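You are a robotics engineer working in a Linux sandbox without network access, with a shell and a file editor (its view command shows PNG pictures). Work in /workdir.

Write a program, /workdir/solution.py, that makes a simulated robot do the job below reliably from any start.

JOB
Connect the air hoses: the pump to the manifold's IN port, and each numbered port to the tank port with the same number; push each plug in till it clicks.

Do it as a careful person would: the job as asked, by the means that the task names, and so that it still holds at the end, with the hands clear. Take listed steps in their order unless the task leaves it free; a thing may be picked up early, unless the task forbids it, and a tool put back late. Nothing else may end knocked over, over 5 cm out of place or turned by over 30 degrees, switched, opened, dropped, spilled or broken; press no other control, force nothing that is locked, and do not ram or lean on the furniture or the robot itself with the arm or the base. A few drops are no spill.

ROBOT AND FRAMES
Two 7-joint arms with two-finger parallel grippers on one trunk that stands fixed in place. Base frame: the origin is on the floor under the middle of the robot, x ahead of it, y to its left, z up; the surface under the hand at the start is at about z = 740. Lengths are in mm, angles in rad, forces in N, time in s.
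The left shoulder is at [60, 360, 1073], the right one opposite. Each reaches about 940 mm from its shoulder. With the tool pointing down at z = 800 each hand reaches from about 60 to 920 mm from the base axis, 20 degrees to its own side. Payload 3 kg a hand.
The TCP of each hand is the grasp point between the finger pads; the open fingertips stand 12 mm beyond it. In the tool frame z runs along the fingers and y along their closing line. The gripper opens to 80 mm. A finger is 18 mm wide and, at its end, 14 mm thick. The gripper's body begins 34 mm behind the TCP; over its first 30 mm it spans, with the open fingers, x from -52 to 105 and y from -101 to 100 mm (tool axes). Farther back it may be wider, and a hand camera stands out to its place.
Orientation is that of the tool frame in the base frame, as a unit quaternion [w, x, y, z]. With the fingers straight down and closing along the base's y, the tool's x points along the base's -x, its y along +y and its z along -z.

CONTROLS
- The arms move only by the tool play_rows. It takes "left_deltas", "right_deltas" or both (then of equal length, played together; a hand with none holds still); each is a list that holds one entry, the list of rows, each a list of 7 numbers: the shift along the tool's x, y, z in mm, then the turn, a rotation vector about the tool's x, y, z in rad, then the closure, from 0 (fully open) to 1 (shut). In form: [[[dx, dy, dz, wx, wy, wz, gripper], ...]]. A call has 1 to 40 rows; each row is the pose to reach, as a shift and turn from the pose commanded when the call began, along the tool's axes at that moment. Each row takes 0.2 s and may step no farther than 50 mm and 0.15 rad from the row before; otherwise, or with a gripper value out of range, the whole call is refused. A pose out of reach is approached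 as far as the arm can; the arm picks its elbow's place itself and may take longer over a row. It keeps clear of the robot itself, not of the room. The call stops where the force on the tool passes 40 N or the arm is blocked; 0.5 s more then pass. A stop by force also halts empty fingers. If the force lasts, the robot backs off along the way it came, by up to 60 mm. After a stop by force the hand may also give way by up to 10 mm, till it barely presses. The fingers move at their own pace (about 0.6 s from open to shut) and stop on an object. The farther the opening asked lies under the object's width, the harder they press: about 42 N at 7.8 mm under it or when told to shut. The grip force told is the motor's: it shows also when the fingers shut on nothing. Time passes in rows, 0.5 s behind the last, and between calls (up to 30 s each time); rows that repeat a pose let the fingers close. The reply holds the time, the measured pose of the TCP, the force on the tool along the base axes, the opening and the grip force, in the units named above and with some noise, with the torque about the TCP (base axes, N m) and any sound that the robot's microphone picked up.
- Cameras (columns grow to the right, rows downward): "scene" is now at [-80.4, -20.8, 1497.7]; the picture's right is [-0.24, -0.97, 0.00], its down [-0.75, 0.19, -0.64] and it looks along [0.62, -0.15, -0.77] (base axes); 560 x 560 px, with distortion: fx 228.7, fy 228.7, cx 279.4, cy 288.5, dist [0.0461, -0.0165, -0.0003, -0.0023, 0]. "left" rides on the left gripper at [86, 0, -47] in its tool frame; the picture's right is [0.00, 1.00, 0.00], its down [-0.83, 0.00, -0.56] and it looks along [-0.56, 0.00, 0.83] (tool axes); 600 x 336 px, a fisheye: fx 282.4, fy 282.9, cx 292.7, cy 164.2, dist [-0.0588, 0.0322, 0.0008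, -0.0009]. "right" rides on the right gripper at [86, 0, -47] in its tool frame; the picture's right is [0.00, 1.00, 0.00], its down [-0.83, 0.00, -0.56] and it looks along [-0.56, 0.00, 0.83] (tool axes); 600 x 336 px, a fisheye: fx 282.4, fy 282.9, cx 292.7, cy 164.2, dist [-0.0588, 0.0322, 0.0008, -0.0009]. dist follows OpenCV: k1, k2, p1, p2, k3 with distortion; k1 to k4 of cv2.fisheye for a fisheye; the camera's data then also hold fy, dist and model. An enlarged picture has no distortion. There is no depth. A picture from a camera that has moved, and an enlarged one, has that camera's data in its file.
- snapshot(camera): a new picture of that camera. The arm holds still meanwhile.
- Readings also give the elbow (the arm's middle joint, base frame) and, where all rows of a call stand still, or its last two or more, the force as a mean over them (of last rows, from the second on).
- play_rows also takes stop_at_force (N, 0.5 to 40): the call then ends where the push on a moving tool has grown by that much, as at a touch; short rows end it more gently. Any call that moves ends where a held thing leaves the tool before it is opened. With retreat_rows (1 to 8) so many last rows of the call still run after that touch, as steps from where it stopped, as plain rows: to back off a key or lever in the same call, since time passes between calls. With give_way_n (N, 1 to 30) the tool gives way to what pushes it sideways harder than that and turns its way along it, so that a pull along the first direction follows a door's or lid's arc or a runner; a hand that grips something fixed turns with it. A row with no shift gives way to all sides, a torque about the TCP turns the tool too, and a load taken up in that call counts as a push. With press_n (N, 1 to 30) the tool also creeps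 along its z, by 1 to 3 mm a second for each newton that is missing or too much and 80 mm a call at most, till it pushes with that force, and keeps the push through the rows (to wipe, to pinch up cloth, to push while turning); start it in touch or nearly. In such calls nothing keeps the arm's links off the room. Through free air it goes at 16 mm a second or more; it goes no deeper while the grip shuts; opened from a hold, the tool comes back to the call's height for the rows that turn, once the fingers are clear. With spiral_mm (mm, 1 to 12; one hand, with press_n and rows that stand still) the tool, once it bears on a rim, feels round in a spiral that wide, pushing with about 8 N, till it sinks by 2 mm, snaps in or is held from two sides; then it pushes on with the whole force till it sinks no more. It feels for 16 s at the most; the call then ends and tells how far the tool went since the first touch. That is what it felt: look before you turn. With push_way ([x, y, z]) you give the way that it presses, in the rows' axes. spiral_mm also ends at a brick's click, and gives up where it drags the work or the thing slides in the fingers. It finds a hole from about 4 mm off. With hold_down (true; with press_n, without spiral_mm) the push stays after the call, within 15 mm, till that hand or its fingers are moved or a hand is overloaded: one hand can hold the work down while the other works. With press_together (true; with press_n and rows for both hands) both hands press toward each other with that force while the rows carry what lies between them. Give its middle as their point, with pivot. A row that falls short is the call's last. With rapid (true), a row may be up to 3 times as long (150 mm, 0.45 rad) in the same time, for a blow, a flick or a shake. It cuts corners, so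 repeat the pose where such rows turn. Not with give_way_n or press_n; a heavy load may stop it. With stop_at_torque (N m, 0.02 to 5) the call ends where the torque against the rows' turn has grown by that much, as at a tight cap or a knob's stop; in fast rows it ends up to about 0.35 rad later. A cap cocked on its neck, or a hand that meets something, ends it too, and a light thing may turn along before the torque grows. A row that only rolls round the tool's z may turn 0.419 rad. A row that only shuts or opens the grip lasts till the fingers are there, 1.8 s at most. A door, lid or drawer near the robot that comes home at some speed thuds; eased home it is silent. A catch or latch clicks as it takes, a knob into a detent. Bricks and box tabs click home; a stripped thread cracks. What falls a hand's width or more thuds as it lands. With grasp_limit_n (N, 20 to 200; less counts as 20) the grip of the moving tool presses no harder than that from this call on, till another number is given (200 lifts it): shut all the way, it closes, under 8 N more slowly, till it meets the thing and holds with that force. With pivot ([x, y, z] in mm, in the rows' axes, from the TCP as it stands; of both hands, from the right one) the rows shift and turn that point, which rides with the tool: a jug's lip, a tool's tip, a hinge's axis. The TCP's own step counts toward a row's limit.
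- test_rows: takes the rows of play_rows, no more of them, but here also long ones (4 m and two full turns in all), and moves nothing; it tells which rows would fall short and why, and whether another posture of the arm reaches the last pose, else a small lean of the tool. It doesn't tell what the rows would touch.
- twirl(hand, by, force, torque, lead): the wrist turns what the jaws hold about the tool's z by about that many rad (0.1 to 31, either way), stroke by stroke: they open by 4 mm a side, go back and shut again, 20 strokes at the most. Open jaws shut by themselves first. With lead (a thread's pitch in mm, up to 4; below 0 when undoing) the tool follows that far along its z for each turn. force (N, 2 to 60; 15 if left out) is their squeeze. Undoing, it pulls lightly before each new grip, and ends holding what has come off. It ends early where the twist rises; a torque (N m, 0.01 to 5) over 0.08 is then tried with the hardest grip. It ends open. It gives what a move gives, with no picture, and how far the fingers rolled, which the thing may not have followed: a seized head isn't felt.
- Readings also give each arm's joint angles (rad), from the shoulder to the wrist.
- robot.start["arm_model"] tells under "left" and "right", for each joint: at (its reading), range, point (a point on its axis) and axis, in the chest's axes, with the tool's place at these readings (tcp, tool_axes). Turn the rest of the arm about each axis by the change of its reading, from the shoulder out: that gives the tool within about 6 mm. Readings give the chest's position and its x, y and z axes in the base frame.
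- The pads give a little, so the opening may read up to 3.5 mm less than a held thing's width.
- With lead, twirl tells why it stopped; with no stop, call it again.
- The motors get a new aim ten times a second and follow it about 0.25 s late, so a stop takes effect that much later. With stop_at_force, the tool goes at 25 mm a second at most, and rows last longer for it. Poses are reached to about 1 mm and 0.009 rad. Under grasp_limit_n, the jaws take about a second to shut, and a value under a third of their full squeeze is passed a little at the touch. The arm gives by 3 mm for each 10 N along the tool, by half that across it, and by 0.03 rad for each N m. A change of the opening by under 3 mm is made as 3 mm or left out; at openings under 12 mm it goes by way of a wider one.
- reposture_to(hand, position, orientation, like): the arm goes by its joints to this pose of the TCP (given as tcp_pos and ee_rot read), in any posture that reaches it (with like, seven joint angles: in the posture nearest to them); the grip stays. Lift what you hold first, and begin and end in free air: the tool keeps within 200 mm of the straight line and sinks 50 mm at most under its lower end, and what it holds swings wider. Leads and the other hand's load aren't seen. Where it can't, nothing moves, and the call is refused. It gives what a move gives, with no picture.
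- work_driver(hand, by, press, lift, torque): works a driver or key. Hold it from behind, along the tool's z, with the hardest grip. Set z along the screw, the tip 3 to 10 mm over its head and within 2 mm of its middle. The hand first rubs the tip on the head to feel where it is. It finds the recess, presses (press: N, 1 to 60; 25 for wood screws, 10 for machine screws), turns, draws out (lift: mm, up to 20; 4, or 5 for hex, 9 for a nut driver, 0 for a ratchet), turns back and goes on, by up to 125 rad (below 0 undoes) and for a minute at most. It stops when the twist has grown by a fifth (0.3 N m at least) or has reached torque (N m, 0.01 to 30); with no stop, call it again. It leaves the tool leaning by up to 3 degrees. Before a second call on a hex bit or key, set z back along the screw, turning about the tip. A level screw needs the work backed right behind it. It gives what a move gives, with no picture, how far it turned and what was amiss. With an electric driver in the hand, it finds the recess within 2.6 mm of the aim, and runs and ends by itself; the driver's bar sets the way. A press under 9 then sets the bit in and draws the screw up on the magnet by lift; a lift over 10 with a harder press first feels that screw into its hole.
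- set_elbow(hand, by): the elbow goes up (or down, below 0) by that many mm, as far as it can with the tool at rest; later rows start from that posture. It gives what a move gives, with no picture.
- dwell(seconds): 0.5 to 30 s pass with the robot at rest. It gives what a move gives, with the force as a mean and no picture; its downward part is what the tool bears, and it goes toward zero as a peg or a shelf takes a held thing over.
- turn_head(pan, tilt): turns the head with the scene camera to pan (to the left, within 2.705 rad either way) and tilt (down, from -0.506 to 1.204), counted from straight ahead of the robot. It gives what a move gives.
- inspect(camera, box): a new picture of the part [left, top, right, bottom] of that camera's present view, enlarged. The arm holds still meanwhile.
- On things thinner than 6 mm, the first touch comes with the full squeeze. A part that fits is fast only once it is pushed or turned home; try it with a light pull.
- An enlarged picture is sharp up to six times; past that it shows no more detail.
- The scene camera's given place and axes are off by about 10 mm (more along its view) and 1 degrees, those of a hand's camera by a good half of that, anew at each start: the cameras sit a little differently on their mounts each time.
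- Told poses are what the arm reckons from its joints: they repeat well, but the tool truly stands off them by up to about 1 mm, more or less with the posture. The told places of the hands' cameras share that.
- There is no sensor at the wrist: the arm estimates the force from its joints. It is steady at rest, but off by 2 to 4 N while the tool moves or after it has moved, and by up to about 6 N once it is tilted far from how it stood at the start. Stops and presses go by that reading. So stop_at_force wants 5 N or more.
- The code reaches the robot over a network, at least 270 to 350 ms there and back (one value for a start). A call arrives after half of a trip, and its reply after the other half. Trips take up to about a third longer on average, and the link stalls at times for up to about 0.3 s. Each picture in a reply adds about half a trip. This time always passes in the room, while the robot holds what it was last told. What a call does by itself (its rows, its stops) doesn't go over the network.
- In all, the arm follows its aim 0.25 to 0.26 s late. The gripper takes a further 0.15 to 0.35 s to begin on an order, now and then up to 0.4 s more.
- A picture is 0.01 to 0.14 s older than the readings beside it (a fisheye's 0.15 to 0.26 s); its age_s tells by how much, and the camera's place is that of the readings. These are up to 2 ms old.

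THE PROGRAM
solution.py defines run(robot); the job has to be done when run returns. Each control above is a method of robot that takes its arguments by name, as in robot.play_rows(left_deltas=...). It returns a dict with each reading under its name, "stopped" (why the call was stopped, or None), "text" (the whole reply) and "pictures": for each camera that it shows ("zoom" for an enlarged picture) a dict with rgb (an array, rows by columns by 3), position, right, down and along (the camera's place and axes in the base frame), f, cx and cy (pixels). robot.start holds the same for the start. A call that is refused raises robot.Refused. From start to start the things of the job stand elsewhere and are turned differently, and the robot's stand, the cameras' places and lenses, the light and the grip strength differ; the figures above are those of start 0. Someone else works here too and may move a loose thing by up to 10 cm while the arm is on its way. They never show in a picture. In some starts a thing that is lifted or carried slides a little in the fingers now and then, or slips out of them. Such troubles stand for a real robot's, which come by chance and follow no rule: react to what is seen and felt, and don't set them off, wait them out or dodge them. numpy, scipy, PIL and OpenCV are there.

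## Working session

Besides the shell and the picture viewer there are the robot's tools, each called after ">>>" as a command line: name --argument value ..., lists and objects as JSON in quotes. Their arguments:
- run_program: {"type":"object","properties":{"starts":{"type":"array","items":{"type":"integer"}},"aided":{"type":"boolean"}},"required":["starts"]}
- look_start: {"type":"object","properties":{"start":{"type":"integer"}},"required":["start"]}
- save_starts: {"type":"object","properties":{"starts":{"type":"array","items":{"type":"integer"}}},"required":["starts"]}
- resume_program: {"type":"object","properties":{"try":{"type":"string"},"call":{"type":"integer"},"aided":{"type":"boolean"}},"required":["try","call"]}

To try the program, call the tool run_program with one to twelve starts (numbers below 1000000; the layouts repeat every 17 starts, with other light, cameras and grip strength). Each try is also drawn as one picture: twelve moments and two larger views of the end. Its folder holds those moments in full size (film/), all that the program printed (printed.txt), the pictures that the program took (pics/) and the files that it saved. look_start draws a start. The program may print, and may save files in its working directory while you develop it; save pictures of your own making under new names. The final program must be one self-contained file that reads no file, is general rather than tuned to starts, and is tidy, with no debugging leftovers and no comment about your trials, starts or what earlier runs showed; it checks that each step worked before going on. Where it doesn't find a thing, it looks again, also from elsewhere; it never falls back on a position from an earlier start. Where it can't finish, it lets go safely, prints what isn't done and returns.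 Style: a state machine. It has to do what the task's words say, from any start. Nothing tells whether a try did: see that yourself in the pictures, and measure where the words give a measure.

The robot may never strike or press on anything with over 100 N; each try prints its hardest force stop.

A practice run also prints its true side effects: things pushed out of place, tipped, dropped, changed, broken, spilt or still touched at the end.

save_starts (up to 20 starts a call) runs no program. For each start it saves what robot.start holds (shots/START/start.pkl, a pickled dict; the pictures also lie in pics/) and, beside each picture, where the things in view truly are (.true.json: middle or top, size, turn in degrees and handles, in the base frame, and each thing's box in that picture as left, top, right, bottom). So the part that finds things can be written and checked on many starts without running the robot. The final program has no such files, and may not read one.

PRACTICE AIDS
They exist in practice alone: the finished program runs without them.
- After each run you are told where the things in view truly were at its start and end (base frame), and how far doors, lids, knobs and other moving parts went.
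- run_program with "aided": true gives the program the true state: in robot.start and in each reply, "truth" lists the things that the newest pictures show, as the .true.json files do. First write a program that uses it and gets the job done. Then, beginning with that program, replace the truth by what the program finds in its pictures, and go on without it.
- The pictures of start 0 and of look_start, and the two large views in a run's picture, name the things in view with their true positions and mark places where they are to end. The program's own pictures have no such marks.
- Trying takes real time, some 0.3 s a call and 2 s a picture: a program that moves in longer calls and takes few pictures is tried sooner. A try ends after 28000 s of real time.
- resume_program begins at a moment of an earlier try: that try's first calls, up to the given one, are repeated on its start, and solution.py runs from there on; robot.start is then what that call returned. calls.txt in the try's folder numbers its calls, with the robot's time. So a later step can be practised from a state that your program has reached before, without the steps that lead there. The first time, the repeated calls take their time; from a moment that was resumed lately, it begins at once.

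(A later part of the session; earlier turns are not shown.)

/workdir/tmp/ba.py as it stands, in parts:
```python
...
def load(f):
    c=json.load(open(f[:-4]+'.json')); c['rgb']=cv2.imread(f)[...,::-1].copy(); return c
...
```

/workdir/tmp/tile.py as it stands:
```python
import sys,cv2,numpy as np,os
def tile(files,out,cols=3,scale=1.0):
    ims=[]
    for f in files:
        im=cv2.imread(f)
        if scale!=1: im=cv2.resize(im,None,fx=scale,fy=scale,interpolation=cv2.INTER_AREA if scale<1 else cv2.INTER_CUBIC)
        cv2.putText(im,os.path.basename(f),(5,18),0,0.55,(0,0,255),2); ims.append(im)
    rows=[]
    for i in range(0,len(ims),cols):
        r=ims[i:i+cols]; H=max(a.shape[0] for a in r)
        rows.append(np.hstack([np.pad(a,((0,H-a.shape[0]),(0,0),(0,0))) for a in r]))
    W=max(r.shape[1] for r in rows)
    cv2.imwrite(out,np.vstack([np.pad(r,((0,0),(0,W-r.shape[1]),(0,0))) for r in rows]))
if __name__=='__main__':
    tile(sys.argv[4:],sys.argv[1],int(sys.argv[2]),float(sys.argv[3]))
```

```bash
cd /workdir; cat solution.py | tail -80; ls runs/015_start0 runs/015_start0/pics; ls shots/0 shots/0/pics; cat shots/0/pics/000_scene.true.json | head -150
```

```text
        if not quiet: s.say(h,r)
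        return r
    def say(s,h,r):
        extra=[l for l in r['text'].split('\n') if not l.startswith(('t:','left_','right_','chest','head','left joints','right joints'))]
        print(r['t'],h,r[h+'_tcp_pos'],r[h+'_ee_rot'],'F',r[h+'_wrist_force'],'M',r[h+'_moment'],'gap',r[h+'_finger_gap'],r[h+'_finger_force'],'stop',r['stopped'],extra)
    def zoom(s,cam,pt,half,ref):
        u=project(ref,pt)
        return s.r.inspect(camera=cam,box=[int(u[0]-half),int(u[1]-half),int(u[0]+half),int(u[1]+half)])
def project(c,P):
    P=np.asarray(P,float); d=P-np.array(c['position']); X=np.stack([d@np.array(c[k]) for k in('right','down','along')],-1)
    x=X[...,0]/X[...,2]; y=X[...,1]/X[...,2]
    m=c.get('model')
    if m=='fisheye':
        r=np.hypot(X[...,0],X[...,1]); th=np.arctan2(r,X[...,2]); k=c['dist']
        td=th*(1+k[0]*th**2+k[1]*th**4+k[2]*th**6+k[3]*th**8); x=X[...,0]/r*td; y=X[...,1]/r*td
    elif m=='radial':
        k=c['dist']; r2=x*x+y*y; f=1+k[0]*r2+k[1]*r2*r2; x,y=x*f+2*k[2]*x*y+k[3]*(r2+2*x*x), y*f+k[2]*(r2+2*y*y)+2*k[3]*x*y
    return np.stack([c['f']*x+c['cx'],c.get('fy',c['f'])*y+c['cy']],-1)
def ray(c,u):
    u=np.asarray(u,float); x=(u[...,0]-c['cx'])/c['f']; y=(u[...,1]-c['cy'])/c.get('fy',c['f']); z=np.ones_like(x)
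    if c.get('model')=='fisheye':
        td=np.hypot(x,y)+1e-12; th=td.copy(); k=c['dist']
        for _ in range(10): th=td/(1+k[0]*th**2+k[1]*th**4+k[2]*th**6+k[3]*th**8)
        x,y,z=x/td*np.sin(th),y/td*np.sin(th),np.cos(th)
    d=x[...,None]*np.array(c['right'])+y[...,None]*np.array(c['down'])+z[...,None]*np.array(c['along'])
    return d/np.linalg.norm(d,axis=-1,keepdims=True)
def hit(c,u,n,d0):
    d=ray(c,u); o=np.array(c['position']); n=np.array(n,float); t=(d0-o@n)/(d@n); return o+d*t[...,None]
def brief(r,h='right'):
    extra=[l for l in r['text'].split('\n') if not l.startswith(('t:','left_','right_','chest','head','left joints','right joints'))]
    print(r[h+'_tcp_pos'],'F',r[h+'_wrist_force'],'M',r[h+'_moment'],[t['centre'] for t in r['truth'] if t['name']=='hose plug' and t['centre'][2]>760],[(t['centre'],t.get('yaw')) for t in r['truth'] if 'hose' not in t['name']],extra)
from scipy.optimize import least_squares
from scipy.ndimage import map_coordinates
def find_rings(pic):
    rgb=cv2.GaussianBlur(pic['rgb'],(0,0),0.8); found=[]
    for chan in (rgb.max(2),rgb.min(2)):
        for th in range(40,220,15):
            cs,hier=cv2.findContours((chan>th).astype(np.uint8),cv2.RETR_CCOMP,cv2.CHAIN_APPROX_NONE)
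            for i,c in enumerate(cs):
                j=hier[0][i][3]
                if j<0 or len(c)<14: continue
                o=cs[j]
                if not 0.22<cv2.contourArea(c)/max(1,cv2.contourArea(o))<0.55: continue
                ei,eo=cv2.fitEllipse(c),cv2.fitEllipse(o)
                a=cv2.contourArea(o)/(np.pi*eo[1][0]*eo[1][1]/4)
                if abs(a-1)>0.04 or np.hypot(*np.subtract(ei[0],eo[0]))>0.08*max(eo[1]) or min(eo[1])<0.3*max(eo[1]): continue
                found.append((eo[0][0],eo[0][1],max(eo[1])/2))
    out=[]
    for f in sorted(found,key=lambda f:-f[2]):
        if all(np.hypot(f[0]-g[0],f[1]-g[1])>g[2] for g in out): out.append(f)
    return out
def fit_ring(pic,C,n,R0=11.):
    n=np.array(n,float); a=np.cross([0,0,1.],n); a/=np.linalg.norm(a); b=np.cross(n,a)
    o=np.array(pic['position']); img=cv2.GaussianBlur(pic['rgb'].astype(np.float32),(0,0),0.7)
    ang=np.linspace(0,2*np.pi,90,endpoint=False); D=np.cos(ang)[:,None]*a+np.sin(ang)[:,None]*b
    for w in (3,1.5,1.2):
        rr=np.arange(R0-w,R0+w,0.05)
        u=project(pic,C+D[:,None]*rr[None,:,None]).astype(np.float32)
        S=cv2.remap(img,u[...,0],u[...,1],cv2.INTER_LINEAR)
        dcol=np.median(S[:,0],0)-np.median(S[:,-1],0); s=S@dcol/(dcol@dcol)
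        g=np.clip(-np.gradient(s,axis=1),0,None)**2
        r=(g*rr).sum(1)/(g.sum(1)+1e-12)
        f=lambda x:np.hypot(r*np.cos(ang)-x[0],r*np.sin(ang)-x[1])-x[2]
        x=least_squares(f,[0,0,R0],loss='cauchy',f_scale=0.1).x
        C=C+x[0]*a+x[1]*b; C=o+(C-o)*R0/x[2]
    return C,np.median(abs(f(x)))
def run(robot):
    b=Rb(robot); sc=robot.start['pictures']['scene']
    C=np.array(sc['position'])
    b.go('left',[600,330,1050],toolR(),quiet=True)
    robot.inspect(camera='left',box=[150,0,450,250])
    b.go('left',[500,100,880],toolR(0.9,0.3),quiet=True)
    robot.inspect(camera='left',box=[150,20,450,300])
    b.go('left',[250,520,1050],toolR(),quiet=True)
    b.go('right',[450,-250,1100],toolR(-2.4,0),quiet=True)
    b.zoom('scene',[450,-250,1160],40,sc)
    b.go('right',[350,-700,1050],toolR(),quiet=True)
    robot.snapshot(camera='scene')
    b.zoom('scene',[600,100,750],75,sc)
    b.zoom('scene',[600,-350,750],65,sc)
runs/015_start0:
calls.txt
film
film.png
pics
printed.txt
solution.py

runs/015_start0/pics:
000_left.json
000_left.png
000_right.json
000_right.png
000_scene.json
000_scene.png
002_zoom.json
002_zoom.png
005_zoom.json
005_zoom.png
009_zoom.json
009_zoom.png
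012_scene.json
012_scene.png
013_zoom.json
013_zoom.png
014_zoom.json
014_zoom.png
shots/0:
pics
start.pkl

shots/0/pics:
000_left.json
000_left.png
000_left.true.json
000_right.json
000_right.png
000_right.true.json
000_scene.json
000_scene.png
000_scene.true.json
{"time_s": 0.0, "things": [{"name": "green air hose", "centre": [687.0, -126.0, 748.0], "corners": [[685.0, 124.0, 751.0], [688.0, -376.0, 751.0], [688.0, -376.0, 751.0], [685.0, 124.0, 751.0]], "top_z": 751.0, "box": [206, 251, 312, 271]}, {"name": "hose plug", "centre": [685.0, 144.0, 751.0], "size": [13.0, 13.0, 40.0], "yaw": -164.0, "tilt": 90, "foot_top_z": [745.0, 758.0]}, {"name": "hose plug", "centre": [688.0, -395.0, 752.0], "size": [13.0, 13.0, 40.0], "yaw": -32.0, "tilt": 90, "foot_top_z": [745.0, 758.0]}, {"name": "green air hose", "centre": [649.0, -226.0, 748.0], "corners": [[648.0, 24.0, 751.0], [651.0, -476.0, 751.0], [651.0, -476.0, 751.0], [648.0, 24.0, 751.0]], "top_z": 751.0, "box": [230, 252, 335, 272]}, {"name": "hose plug", "centre": [648.0, 44.0, 751.0], "size": [13.0, 13.0, 40.0], "yaw": -164.0, "tilt": 90, "foot_top_z": [745.0, 758.0], "box": [221, 270, 230, 274]}, {"name": "hose plug", "centre": [651.0, -495.0, 752.0], "size": [13.0, 13.0, 40.0], "yaw": -32.0, "tilt": 90, "foot_top_z": [745.0, 758.0]}, {"name": "green air hose", "centre": [611.0, -126.0, 748.0], "corners": [[609.0, 124.0, 751.0], [612.0, -376.0, 751.0], [612.0, -376.0, 751.0], [609.0, 124.0, 751.0]], "top_z": 751.0, "box": [207, 262, 318, 283]}, {"name": "hose plug", "centre": [609.0, 143.0, 751.0], "size": [13.0, 13.0, 40.0], "yaw": -164.0, "tilt": 90, "foot_top_z": [745.0, 758.0], "box": [198, 281, 207, 285]}, {"name": "hose plug", "centre": [612.0, -395.0, 751.0], "size": [13.0, 13.0, 40.0], "yaw": -9.0, "tilt": 90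, "foot_top_z": [745.0, 758.0]}, {"name": "green air hose", "centre": [573.0, -226.0, 748.0], "corners": [[572.0, 24.0, 751.0], [575.0, -476.0, 751.0], [575.0, -476.0, 751.0], [572.0, 24.0, 751.0]], "top_z": 751.0, "box": [232, 264, 341, 285]}, {"name": "hose plug", "centre": [572.0, 43.0, 751.0], "size": [13.0, 13.0, 40.0], "yaw": -156.0, "tilt": 90, "foot_top_z": [745.0, 758.0], "box": [223, 283, 232, 287]}, {"name": "hose plug", "centre": [575.0, -496.0, 751.0], "size": [13.0, 13.0, 40.0], "yaw": -9.0, "tilt": 90, "foot_top_z": [745.0, 758.0]}, {"name": "green air hose", "centre": [535.0, -126.0, 748.0], "corners": [[533.0, 124.0, 751.0], [536.0, -377.0, 751.0], [536.0, -377.0, 751.0], [533.0, 124.0, 751.0]], "top_z": 751.0, "box": [208, 273, 324, 297]}, {"name": "hose plug", "centre": [533.0, 143.0, 751.0], "size": [13.0, 13.0, 40.0], "yaw": -155.0, "tilt": 90, "foot_top_z": [745.0, 758.0], "box": [198, 295, 209, 299]}, {"name": "hose plug", "centre": [536.0, -396.0, 751.0], "size": [13.0, 13.0, 40.0], "yaw": -9.0, "tilt": 90, "foot_top_z": [745.0, 758.0]}, {"name": "blue and yellow twin tank", "centre": [784.0, -450.0, 822.0], "size": [170.0, 90.0, 155.0], "yaw": -90.0, "tilt": 0, "foot_top_z": [745.0, 900.0], "box": [302, 205, 344, 246]}]}
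```

View /workdir/runs/015_start0/pics/012_scene.png

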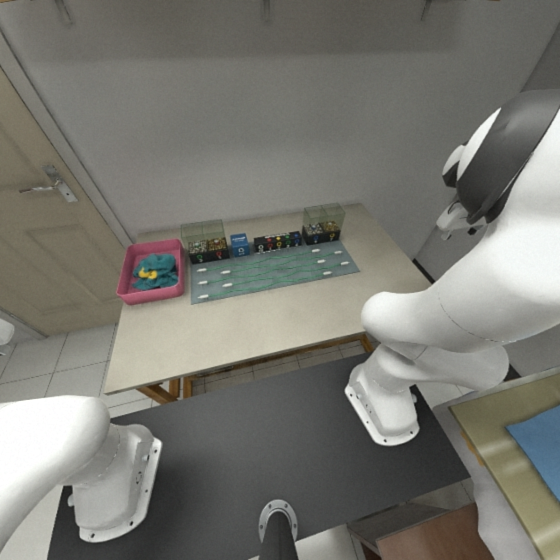

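```bash
cd /workdir; python3 tmp/tile.py tmp/a.png 2 1.4 runs/015_start0/pics/013_zoom.png runs/015_start0/pics/014_zoom.png; cat runs/015_start0/printed.txt; cat runs/015_start0/calls.txt
```

```text
1 2.7 s play_rows
2 3.0 s inspect
3 5.8 s play_rows
4 6.1 s inspect
5 10.3 s play_rows
6 15.3 s play_rows
7 15.6 s inspect
8 20.8 s play_rows
9 21.1 s snapshot
10 21.6 s inspect
11 22.0 s inspect
```

View /workdir/tmp/a.png

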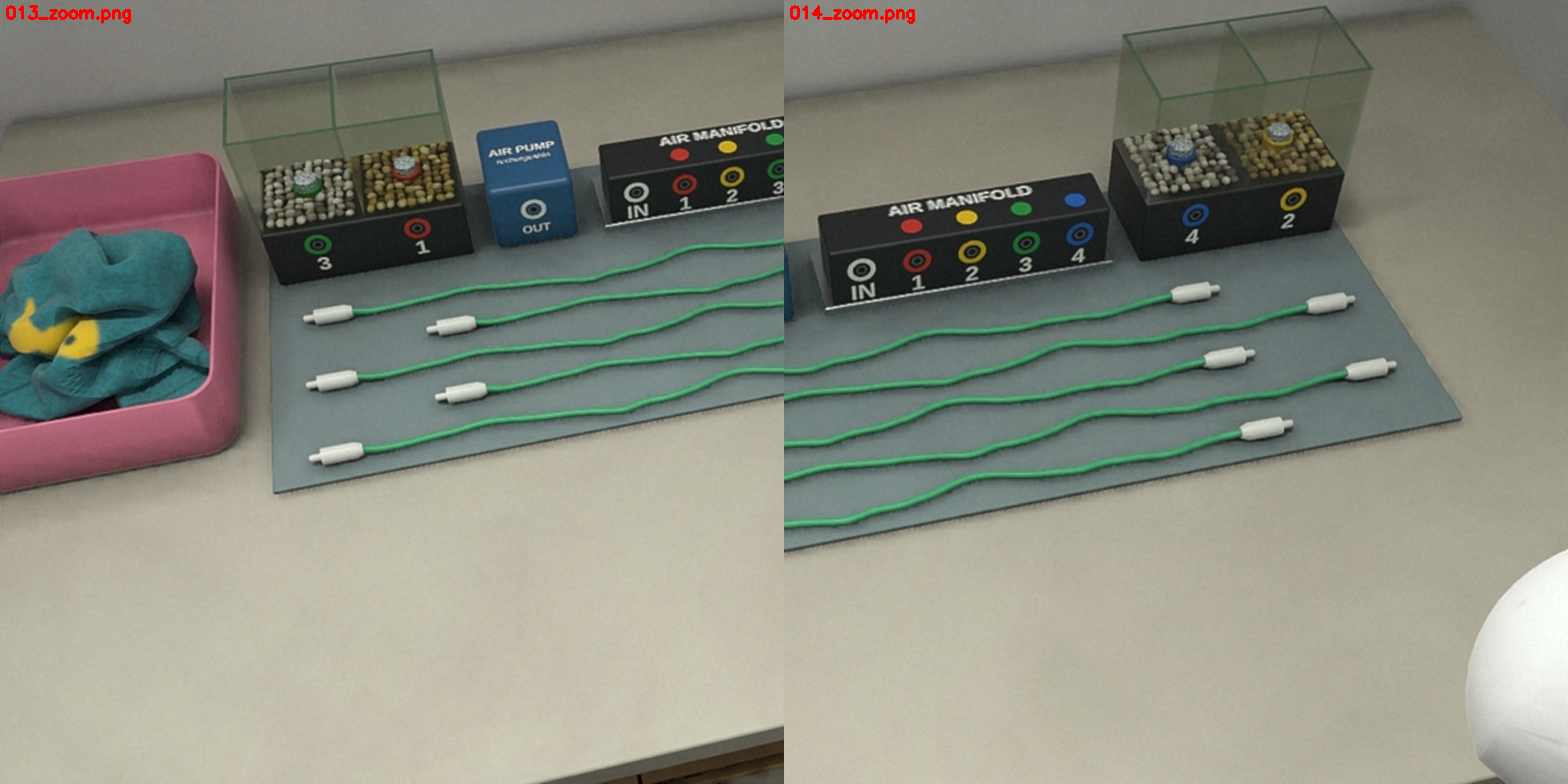

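```bash
cd /workdir; cat > tmp/m2.py <<'E'
import pickle,cv2,numpy as np,json
ims=[]
for s in range(17):
    st=pickle.load(open(f'shots/{s}/start.pkl','rb'))
    im=st['pictures']['scene']['rgb'][...,::-1].copy()
    im=cv2.resize(im[130:430,60:500],None,fx=1,fy=1)
    cv2.putText(im,str(s),(3,15),0,0.6,(0,0,255),2); ims.append(im)
    print(s,st['left_tcp_pos'],st['right_tcp_pos'],np.round(st['pictures']['scene']['position']),[k for k in st if 'head' in k],st.get('head pan, tilt'))
while len(ims)%4: ims.append(np.zeros_like(ims[0]))
cv2.imwrite('tmp/a.png',np.vstack([np.hstack(ims[i:i+4]) for i in range(0,len(ims),4)]))
print(st.keys()); print(json.dumps(st['arm_model'])[:3000])
E
python3 tmp/m2.py
```

```text
0 [406.3, 57.9, 1070.7] [483.7, -397.7, 1042.4] [ -80.  -21. 1498.] ['head pan, tilt'] [-0.244, 0.881]
1 [595.4, 105.5, 1062.3] [556.6, -388.3, 1099.3] [ -82.  -19. 1495.] ['head pan, tilt'] [-0.229, 0.915]
2 [657.7, 110.4, 1062.9] [535.3, -407.5, 1024.5] [ -79.  -10. 1497.] ['head pan, tilt'] [-0.12, 0.888]
3 [482.9, 48.6, 1008.9] [555.0, -409.6, 1107.1] [ -74.   -9. 1504.] ['head pan, tilt'] [-0.103, 0.81]
4 [408.7, 41.2, 1105.1] [518.4, -418.7, 1039.7] [ -73.  -18. 1508.] ['head pan, tilt'] [-0.19, 0.771]
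5 [579.0, 100.1, 1078.8] [523.6, -413.2, 1103.9] [ -66.  -11. 1519.] ['head pan, tilt'] [-0.112, 0.658]
6 [592.0, 128.6, 1097.6] [502.4, -325.3, 1018.2] [ -71.  -16. 1510.] ['head pan, tilt'] [-0.173, 0.749]
7 [591.0, 15.3, 1082.1] [441.4, -369.0, 1108.8] [ -68.  -14. 1515.] ['head pan, tilt'] [-0.148, 0.693]
8 [570.1, 24.7, 1061.8] [493.0, -480.1, 1030.9] [ -84.  -30. 1497.] ['head pan, tilt'] [-0.353, 0.887]
9 [645.1, 34.3, 1094.6] [508.7, -410.9, 1060.0] [ -75.  -25. 1506.] ['head pan, tilt'] [-0.278, 0.784]
10 [482.4, 46.1, 1007.1] [338.1, -410.6, 1098.0] [ -74.  -20. 1508.] ['head pan, tilt'] [-0.218, 0.771]
11 [484.9, 16.1, 1082.9] [448.3, -323.9, 1051.3] [ -84.  -10. 1491.] ['head pan, tilt'] [-0.122, 0.96]
12 [518.0, 116.1, 1110.0] [434.1, -368.8, 1018.6] [ -78.  -17. 1500.] ['head pan, tilt'] [-0.199, 0.853]
13 [407.5, 49.1, 1105.5] [471.9, -416.5, 1017.5] [ -76.  -23. 1505.] ['head pan, tilt'] [-0.255, 0.801]
14 [569.3, 30.1, 1042.8] [547.1, -424.2, 1013.0] [ -62.  -24. 1515.] ['head pan, tilt'] [-0.23, 0.651]
15 [407.2, 49.7, 1085.3] [466.5, -442.1, 1059.0] [ -81.  -24. 1498.] ['head pan, tilt'] [-0.283, 0.878]
16 [406.7, 54.8, 1054.5] [452.9, -335.5, 1093.0] [ -78.  -10. 1498.] ['head pan, tilt'] [-0.113, 0.883]
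dict_keys(['stopped', 'text', 't', 'left_tcp_pos', 'left_ee_rot', 'left_wrist_force', 'left_moment', 'left_finger_gap', 'left_finger_force', 'left_joint angles', 'left_elbow', 'right_tcp_pos', 'right_ee_rot', 'right_wrist_force', 'right_moment', 'right_finger_gap', 'right_finger_force', 'right_joint angles', 'right_elbow', 'chest position', 'chest axes', 'head pan, tilt', 'pictures', 'arm_model'])
{"left": {"at": [0.54943, -0.24033, 0.16546, 2.37819, 0.04712, 1.00025, 0.68557], "range": [[-2.86234, 2.86234], [-1.72788, 1.72788], [-2.86234, 2.86234], [0.10472, 3.03687], [-2.86234, 2.86234], [-0.57596, 3.12414], [-3.64774, 2.07694]], "point": [[60.0, 360.0, 0.0], [60.0, 360.0, 0.0], [-4.2, 399.3, 306.9], [56.1, 346.4, 326.3], [338.5, 110.7, 188.5], [338.5, 110.7, 188.5], [406.7, 54.9, 81.6]], "axis": [[0.0, 0.0, -1.0], [0.5222, 0.8528, 0.0], [0.203, -0.1243, -0.9712], [0.6516, 0.7576, 0.0392], [-0.652, 0.5328, 0.5394], [0.6326, 0.7745, -0.0005], [-0.0004, 0.0009, 1.0]], "slides": [false, false, false, false, false, false, false], "tcp": [406.7, 54.9, -18.4], "tool_axes": [[-1.0, -0.0007, -0.0004], [-0.0007, 1.0, -0.0009], [0.0004, -0.0009, -1.0]]}, "right": {"at": [0.02164, -0.49375, 0.03526, 2.50734, 0.02059, 1.12766, 0.0452], "range": [[-2.86234, 2.86234], [-1.72788, 1.72788], [-2.86234, 2.86234], [0.10472, 3.03687], [-2.86234, 2.86234], [-0.57596, 3.12414], [-3.64774, 2.07694]], "point": [[60.0, -360.0, 0.0], [60.0, -360.0, 0.0], [-89.7, -363.3, 278.3], [-17.2, -358.8, 317.3], [364.6, -340.1, 227.2], [364.6, -340.1, 227.2], [452.6, -336.0, 120.2]], "axis": [[0.0, 0.0, 1.0], [-0.0217, 0.9998, 0.0], [-0.4737, -0.0103, 0.8806], [-0.0528, 0.9985, -0.0167], [0.9025, 0.0405, -0.4287], [-0.044, 0.999, 0.0019], [0.0, 0.0019, -1.0]], "slides": [false, false, false, false, false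, false, false], "tcp": [452.6, -335.8, 20.2], "tool_axes": [[-1.0, 0.0012, 0.0], [0.0012, 1.0, 0.0019], [0.0, 0.0019, -1.0]]}}
```

View /workdir/tmp/a.png

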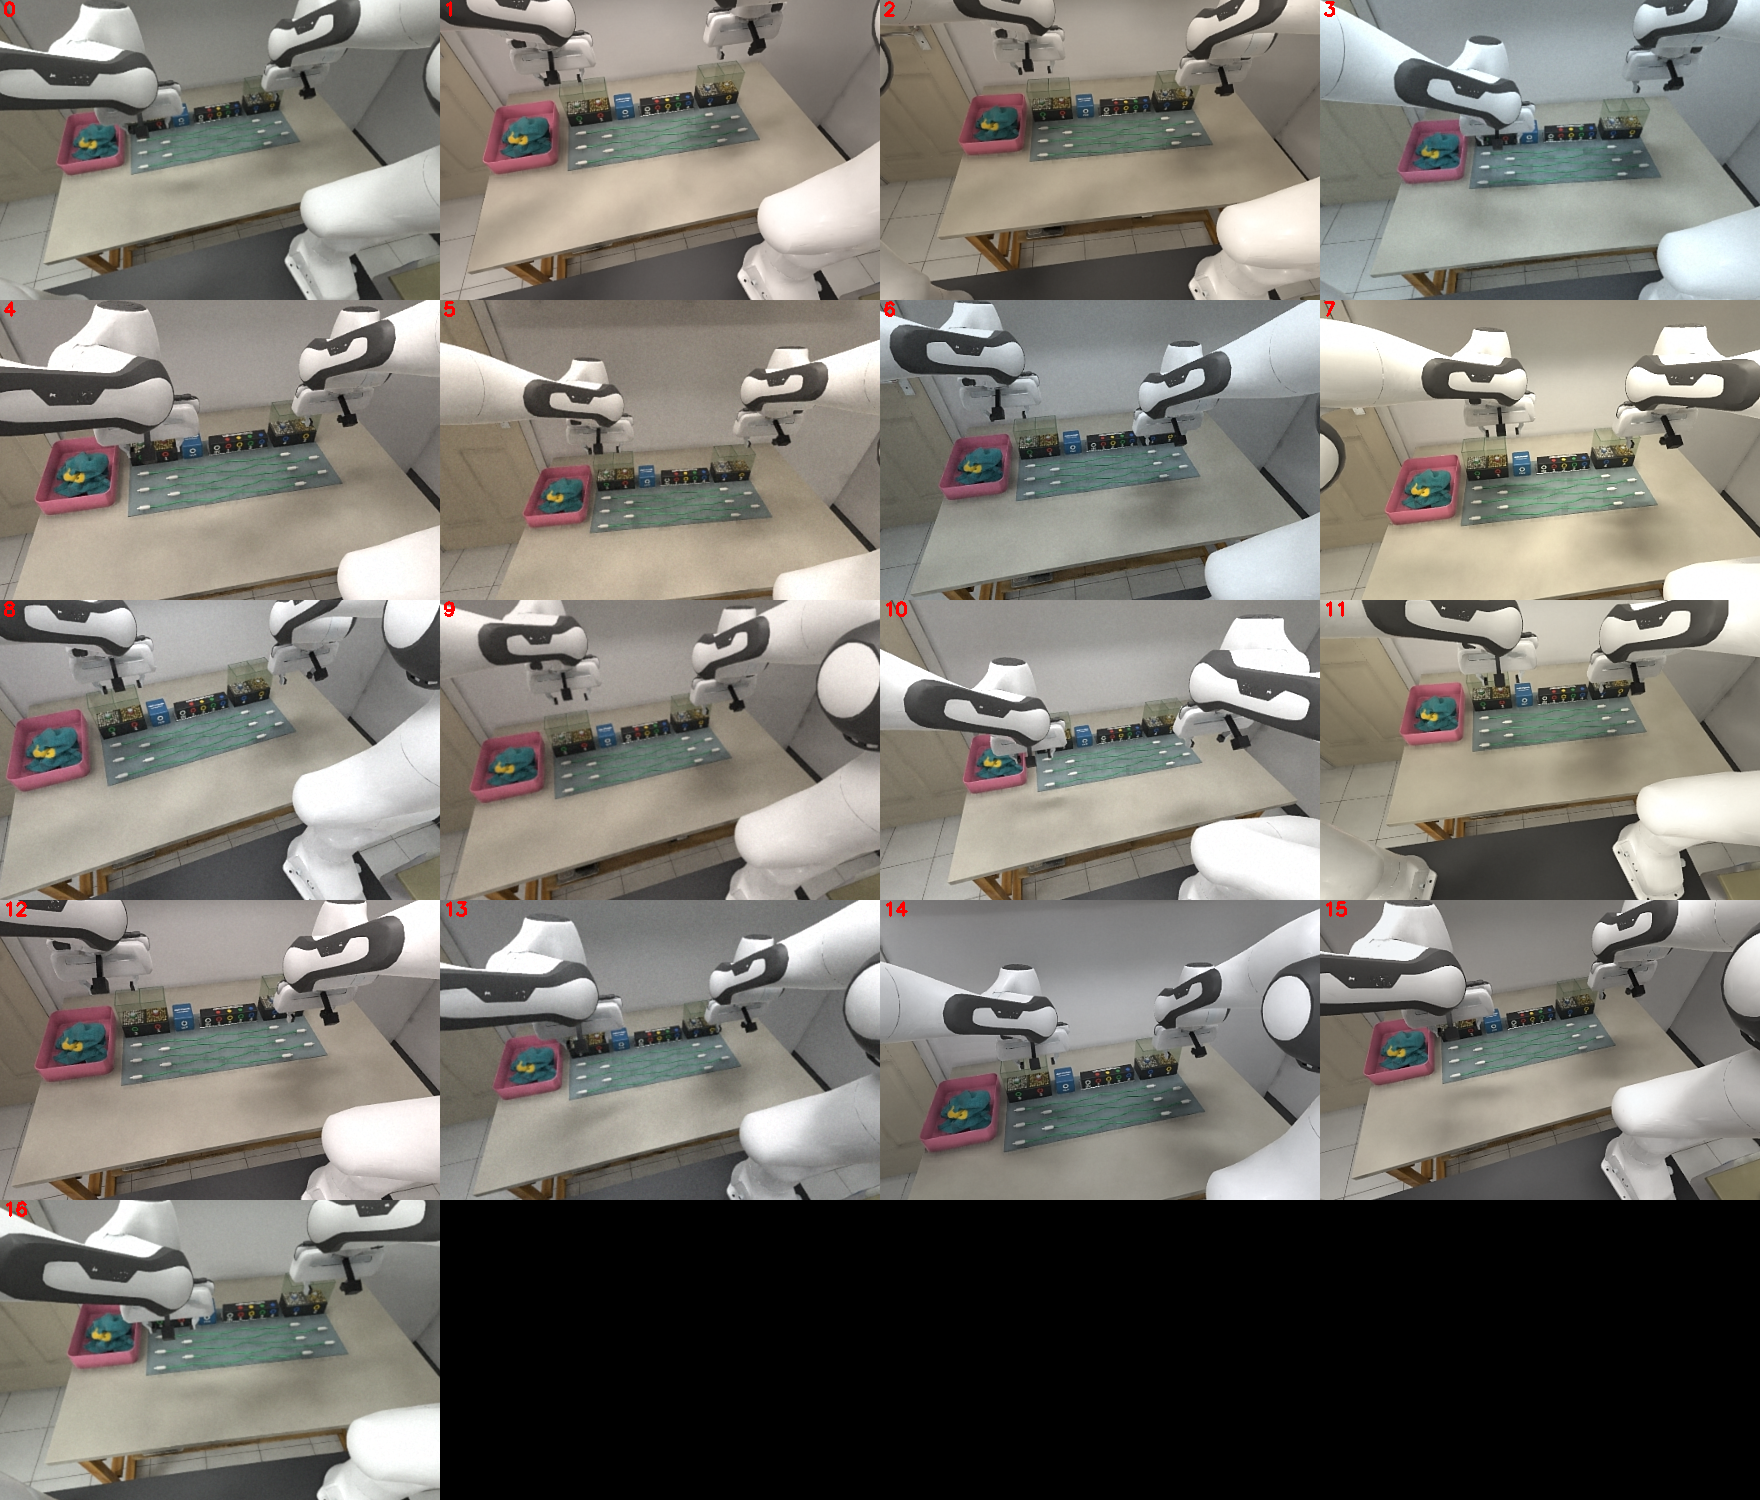

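```bash
cd /workdir; for r in 008 009 010 011 012 013 014; do echo $r $(ls runs/${r}_start0/pics/*.png | xargs -n1 basename | tr '\n' ' '); done; tail -30 runs/010_start0/solution.py; cat runs/010_start0/printed.txt | cut -c1-260 | tail -30
```

```text
008 000_left.png 000_right.png 000_scene.png 004_zoom.png 006_right.png 012_right.png 013_zoom.png 016_right.png 017_zoom.png 018_zoom.png 023_right.png 024_zoom.png 025_zoom.png 028_right.png 029_zoom.png 034_right.png 036_zoom.png
009 025_right.png 051_zoom.png 056_right.png 057_zoom.png
010 027_right.png 057_zoom.png 059_right.png
011 061_zoom.png 066_zoom.png
012 032_right.png 067_zoom.png
013 054_zoom.png
014 058_zoom.png
    n=np.array(n,float); a=np.cross([0,0,1.],n); a/=np.linalg.norm(a); b=np.cross(n,a)
    o=np.array(pic['position']); img=cv2.GaussianBlur(pic['rgb'].astype(np.float32),(0,0),0.7)
    ang=np.linspace(0,2*np.pi,90,endpoint=False); D=np.cos(ang)[:,None]*a+np.sin(ang)[:,None]*b
    for w in (3,1.5,1.2):
        rr=np.arange(R0-w,R0+w,0.05)
        u=project(pic,C+D[:,None]*rr[None,:,None]).astype(np.float32)
        S=cv2.remap(img,u[...,0],u[...,1],cv2.INTER_LINEAR)
        dcol=np.median(S[:,0],0)-np.median(S[:,-1],0); s=S@dcol/(dcol@dcol)
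        g=np.clip(-np.gradient(s,axis=1),0,None)**2
        r=(g*rr).sum(1)/(g.sum(1)+1e-12)
        f=lambda x:np.hypot(r*np.cos(ang)-x[0],r*np.sin(ang)-x[1])-x[2]
        x=least_squares(f,[0,0,R0],loss='cauchy',f_scale=0.1).x
        C=C+x[0]*a+x[1]*b; C=o+(C-o)*R0/x[2]
    return C,np.median(abs(f(x)))
def run(robot):
    b=Rb(robot); th=np.radians(33); b.g['right']=1
    Ri=toolR(0,th)
    y=-222.3; z=797.5
    b.go('right',[690,y,z],Ri,quiet=True)
    b.go('right',[702,y,z],Ri,quiet=True)
    robot.snapshot(camera='right')
    for x in np.arange(705,725,1.0):
        r=b.go('right',[x,y,z],Ri,hold=2,quiet=True); print(x,end=' '); brief(r)
        if r['right_wrist_force'][0]<-28: break
    b.go('right',g=0.65,hold=1,quiet=True)
    b.go('right',b.P['right'][0]+[-20,0,60],quiet=True)
    b.go('right',[710,y,850],toolR(0,-0.3),quiet=True)
    robot.inspect(camera='right',box=[230,130,360,260])
    b.go('right',[600,-400,1000],toolR(0,0.3),quiet=True)
    robot.snapshot(camera='right')
705.0 [704.9, -222.8, 797.8] F [0.5, 0.6, -0.8] M [-0.29, 0.0, 0.16] [[716.0, -223.0, 787.0]] [([772.0, -223.0, 776.0], -90.0)] []
706.0 [704.9, -222.8, 797.8] F [0.5, 0.6, -0.8] M [-0.29, 0.0, 0.17] [[715.0, -223.0, 787.0]] [([772.0, -223.0, 776.0], -90.0)] []
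707.0 [706.0, -222.6, 797.8] F [0.6, 0.9, -1.0] M [-0.28, 0.01, 0.06] [[716.0, -223.0, 787.0]] [([772.0, -223.0, 776.0], -90.0)] []
708.0 [707.0, -222.9, 797.7] F [-0.9, 1.4, -1.1] M [-0.33, 0.1, 0.08] [[718.0, -223.0, 787.0]] [([772.0, -223.0, 776.0], -90.0)] []
709.0 [707.5, -222.9, 797.7] F [-1.7, 1.6, -1.4] M [-0.29, 0.09, 0.08] [[718.0, -223.0, 787.0]] [([772.0, -223.0, 776.0], -90.0)] []
710.0 [708.0, -223.0, 797.7] F [-2.9, 1.6, -1.3] M [-0.31, 0.07, 0.11] [[719.0, -223.0, 787.0]] [([772.0, -223.0, 776.0], -90.0)] []
711.0 [708.6, -223.3, 797.7] F [-4.1, 0.6, -0.9] M [-0.32, 0.09, 0.01] [[719.0, -223.0, 787.0]] [([772.0, -223.0, 776.0], -90.0)] []
712.0 [709.0, -223.3, 797.8] F [-5.4, 0.3, -0.5] M [-0.3, 0.1, 0.01] [[720.0, -223.0, 787.0]] [([772.0, -223.0, 776.0], -90.0)] []
713.0 [709.8, -222.9, 797.8] F [-6.9, -0.2, -0.1] M [-0.17, 0.09, 0.02] [[720.0, -223.0, 787.0]] [([772.0, -223.0, 776.0], -90.0)] []
714.0 [710.0, -222.8, 797.8] F [-8.3, -0.4, 0.2] M [-0.2, 0.09, 0.0] [[721.0, -223.0, 787.0]] [([773.0, -223.0, 776.0], -90.0)] []
715.0 [710.7, -223.0, 797.7] F [-9.1, -0.3, 0.3] M [-0.2, 0.03, 0.08] [[721.0, -223.0, 787.0]] [([773.0, -223.0, 776.0], -90.0)] []
716.0 [710.9, -223.0, 797.7] F [-11.4, -0.1, 0.7] M [-0.22, 0.04, 0.05] [[722.0, -223.0, 787.0]] [([773.0, -223.0, 776.0], -90.0)] []
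717.0 [711.0, -223.1, 797.7] F [-11.6, 0.0, 0.7] M [-0.23, 0.06, 0.04] [[722.0, -223.0, 787.0]] [([773.0, -223.0, 776.0], -90.0)] []
718.0 [712.4, -223.0, 797.9] F [-12.1, 0.8, 0.6] M [-0.24, 0.02, 0.05] [[723.0, -223.0, 787.0]] [([774.0, -223.0, 776.0], -90.0)] []
719.0 [715.4, -224.1, 797.7] F [-7.9, -0.9, 0.2] M [-0.22, 0.22, -0.08] [[726.0, -224.0, 787.0]] [([777.0, -224.0, 776.0], -88.0)] []
720.0 [715.5, -224.1, 797.7] F [-10.6, -1.1, 0.7] M [-0.22, 0.25, -0.09] [[726.0, -224.0, 787.0]] [([777.0, -224.0, 776.0], -88.0)] []
721.0 [716.1, -223.8, 797.7] F [-10.7, -1.3, 0.3] M [-0.25, 0.14, -0.11] [[727.0, -224.0, 787.0]] [([777.0, -224.0, 776.0], -89.0)] []
722.0 [716.5, -223.8, 797.7] F [-12.5, -1.4, 0.8] M [-0.28, 0.14, -0.1] [[727.0, -224.0, 787.0]] [([778.0, -223.0, 776.0], -89.0)] []
723.0 [717.1, -223.8, 797.4] F [-12.5, -1.8, 1.0] M [-0.3, 0.11, -0.09] [[728.0, -224.0, 787.0]] [([778.0, -223.0, 776.0], -89.0)] []
724.0 [719.9, -222.8, 797.4] F [-7.9, 0.1, -0.7] M [-0.1, 0.1, 0.08] [[731.0, -223.0, 787.0]] [([781.0, -223.0, 776.0], -90.0)] []
```

```bash
cd /workdir; R=runs/008_start0/pics; python3 tmp/tile.py tmp/a.png 3 1.0 $R/004_zoom.png $R/013_zoom.png $R/017_zoom.png $R/018_zoom.png $R/024_zoom.png $R/025_zoom.png; python3 tmp/tile.py tmp/b.png 2 1.4 $R/006_right.png $R/012_right.png $R/016_right.png $R/023_right.png $R/028_right.png runs/010_start0/pics/059_right.png
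```

```text
(no output)
```

View /workdir/tmp/a.png

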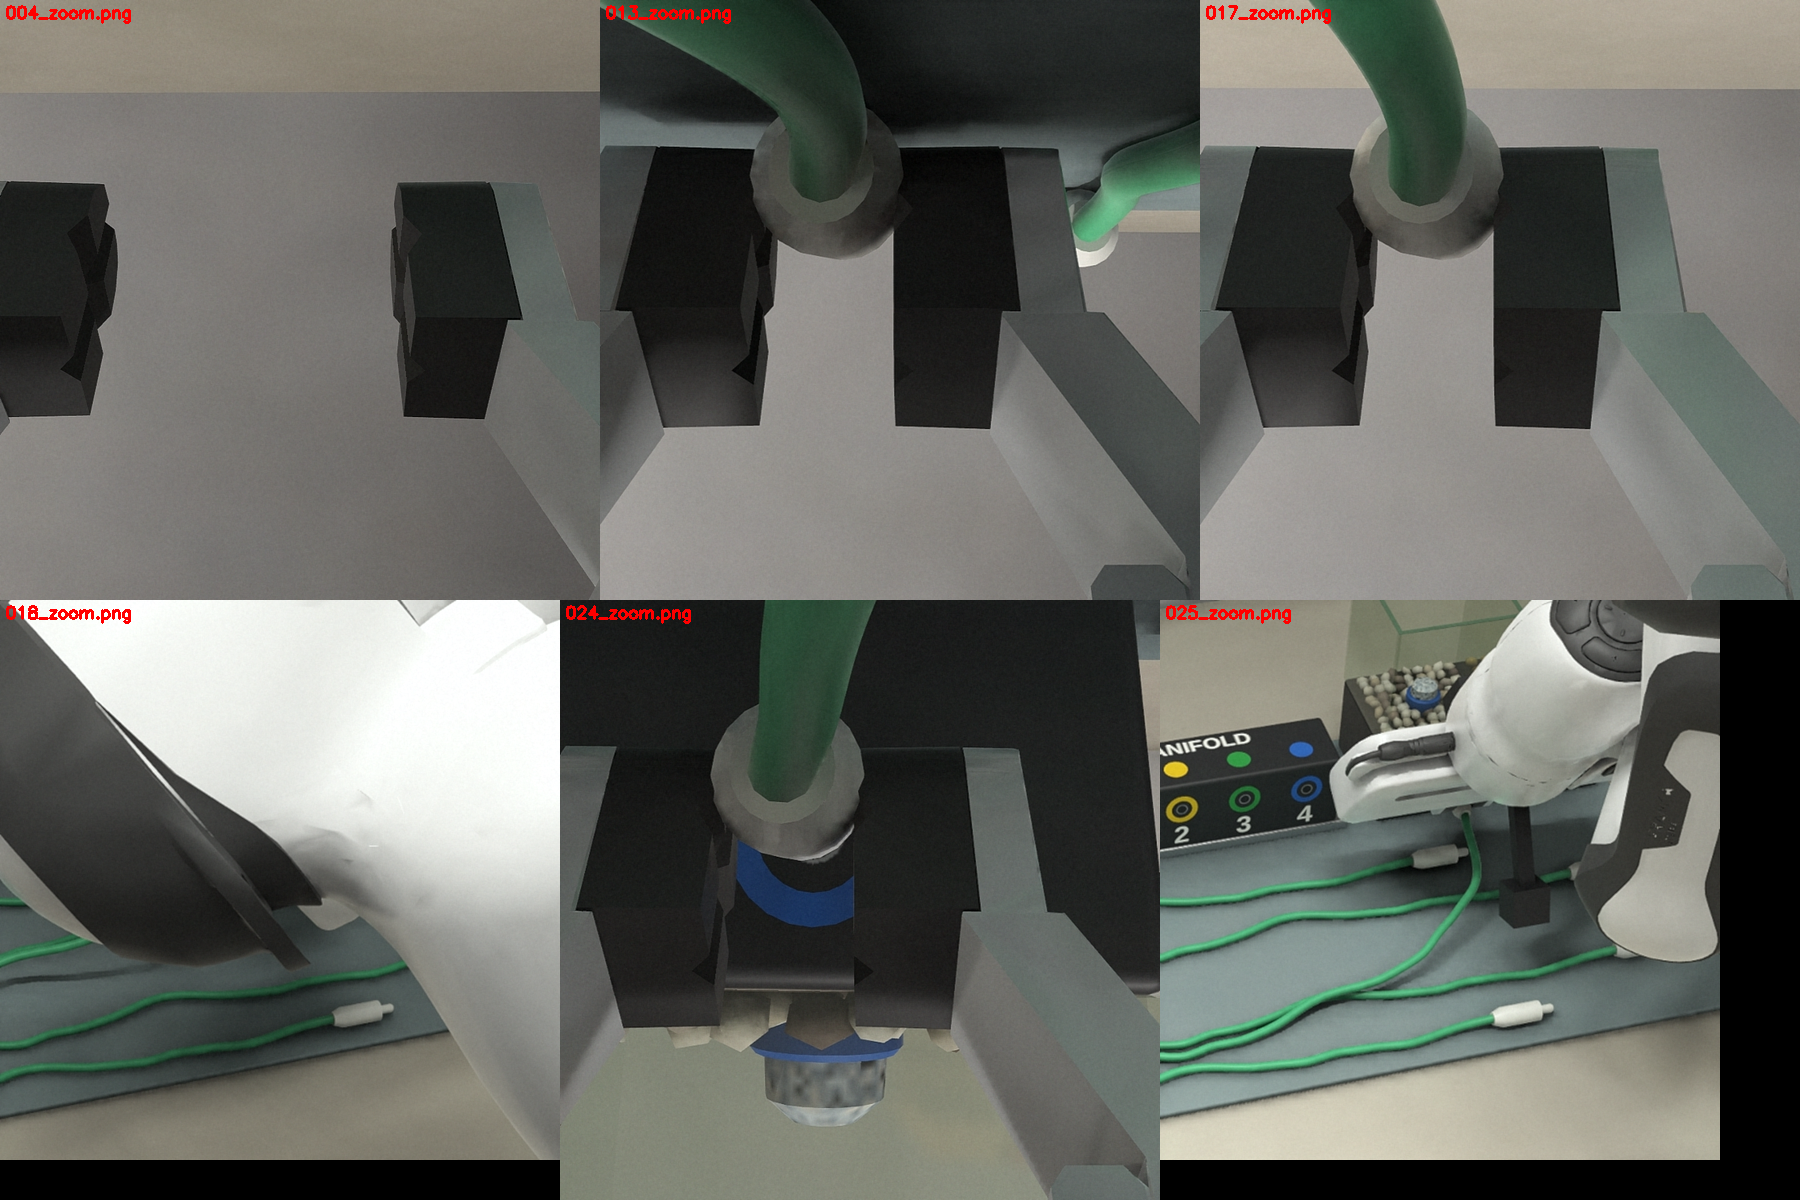

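View /workdir/tmp/b.png

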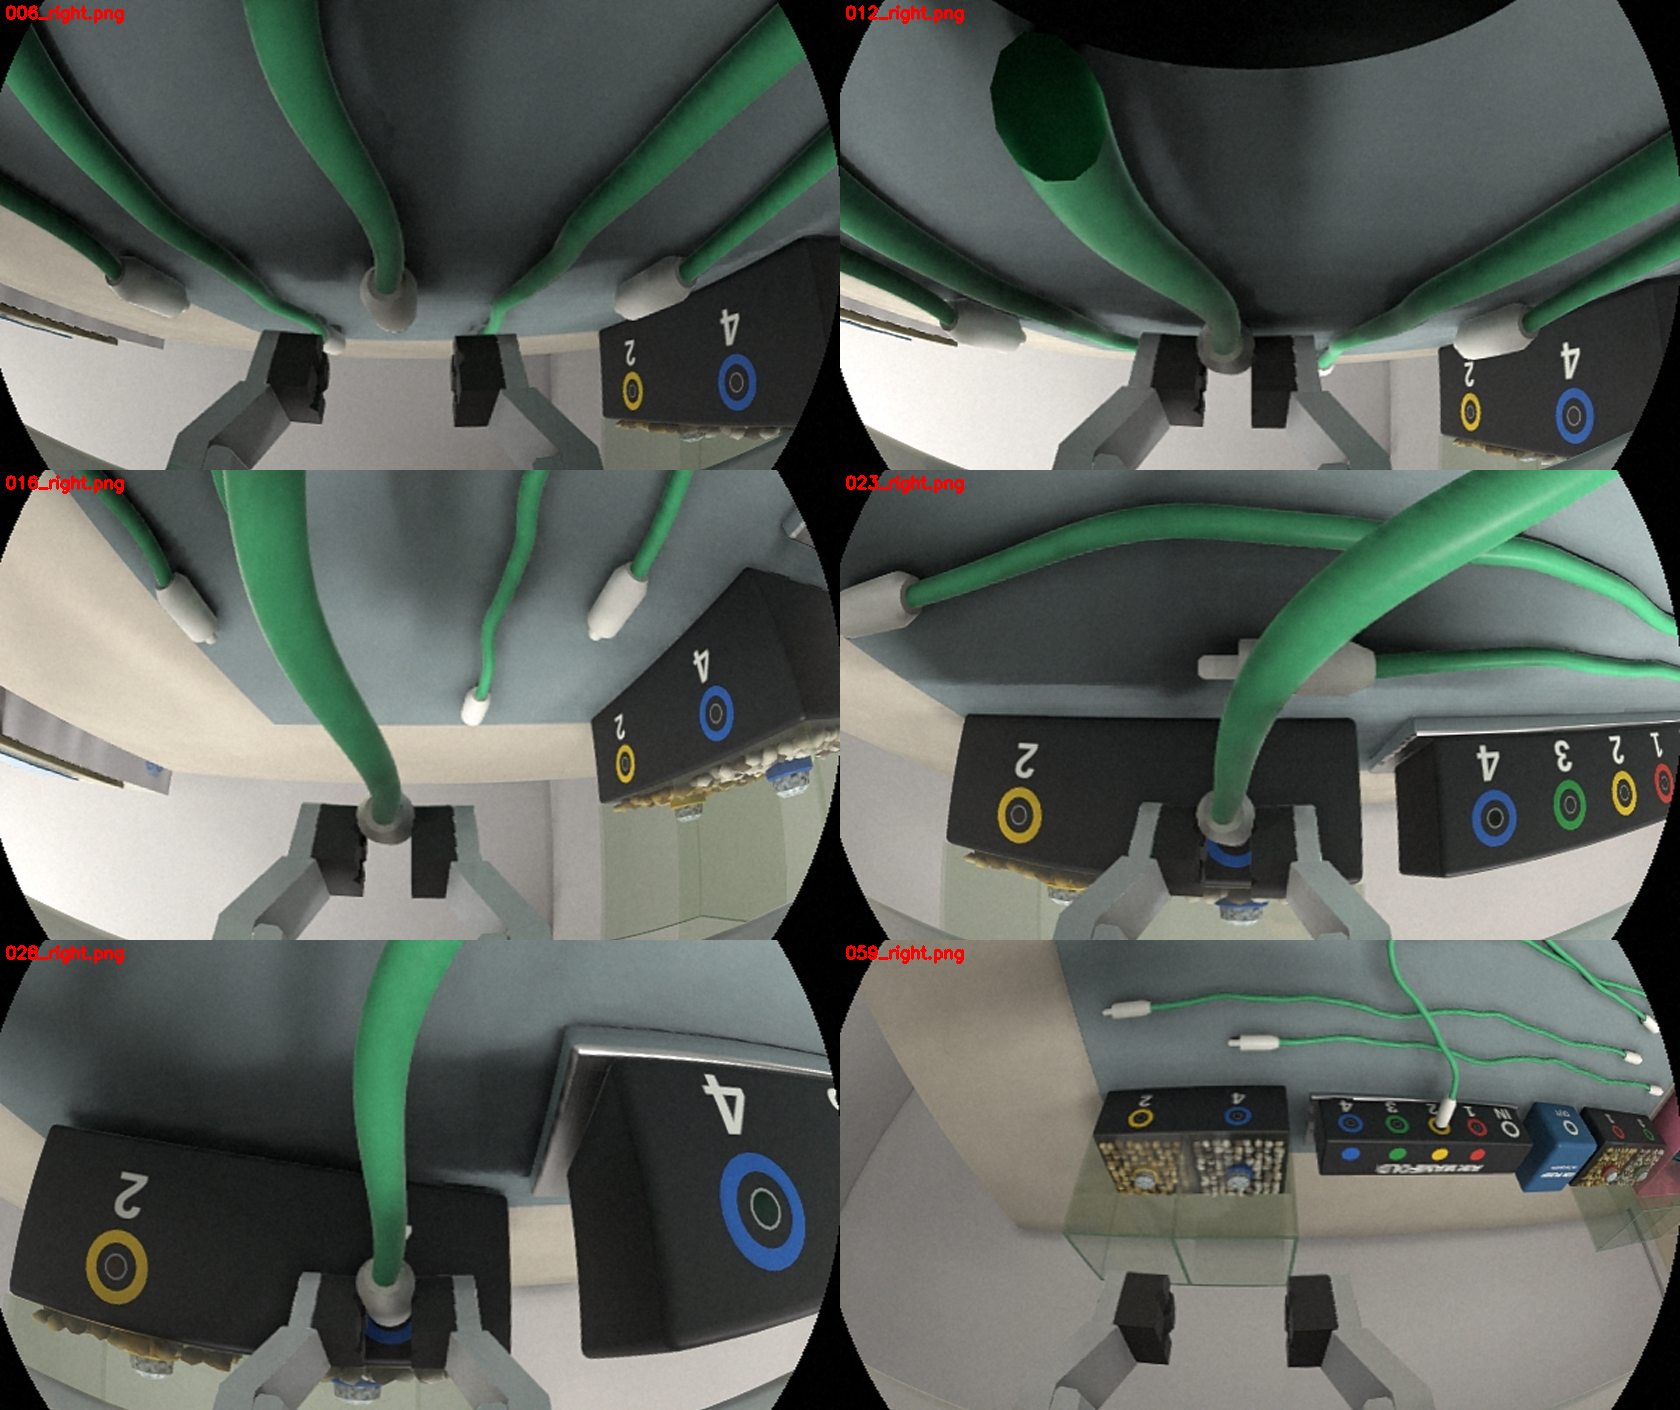

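```bash
cd /workdir; R=runs/015_start0/pics; python3 tmp/tile.py tmp/a.png 3 1.0 $R/002_zoom.png $R/005_zoom.png $R/013_zoom.png $R/009_zoom.png; cat tmp/grid.py
```

```text
import sys; sys.path.insert(0,'tmp')
from lib0 import *
import glob
fs=sorted(glob.glob('runs/005_start0/pics/*zoom.png'))
poses=[([480.2,-200.6,1079.3],[-0.217,0.777,0.568,-0.161])]*2+[([479.6,-200.7,1079.9],[-0.266,0.148,0.952,0.042])]*2
out=[]
for i,(f,(p,q)) in enumerate(zip(fs,poses)):
    c=json.load(open(f[:-4]+'.json')); im=cv2.imread(f); R=qR(q); p=np.array(p)
    s=4; a=np.arange(-110,130,1/s); z=np.arange(-200,40,1/s)
    A,Z=np.meshgrid(a,z)
    P=p+A[...,None]*R[:,0 if i<2 else 1]+Z[...,None]*R[:,2]
    u=project(c,P).astype(np.float32)
    o=cv2.remap(im,u[...,0],u[...,1],cv2.INTER_CUBIC)
    for v in range(-100,130,20):
        cv2.line(o,((v+110)*s,0),((v+110)*s,2000),(0,0,255) if v==0 else (0,200,0),1); cv2.putText(o,str(v),((v+110)*s,12),0,0.45,(0,0,255),1)
    for v in range(-200,40,20):
        cv2.line(o,(0,(v+200)*s),(2000,(v+200)*s),(0,0,255) if v==0 else (0,200,0),1); cv2.putText(o,str(v),(0,(v+200)*s),0,0.45,(0,0,255),1)
    out.append(o)
cv2.imwrite('tmp/a.png',np.hstack([out[0],out[2]]))
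cv2.imwrite('tmp/b.png',np.hstack([out[1][400:,150:800],out[3][400:,150:800]]))
```

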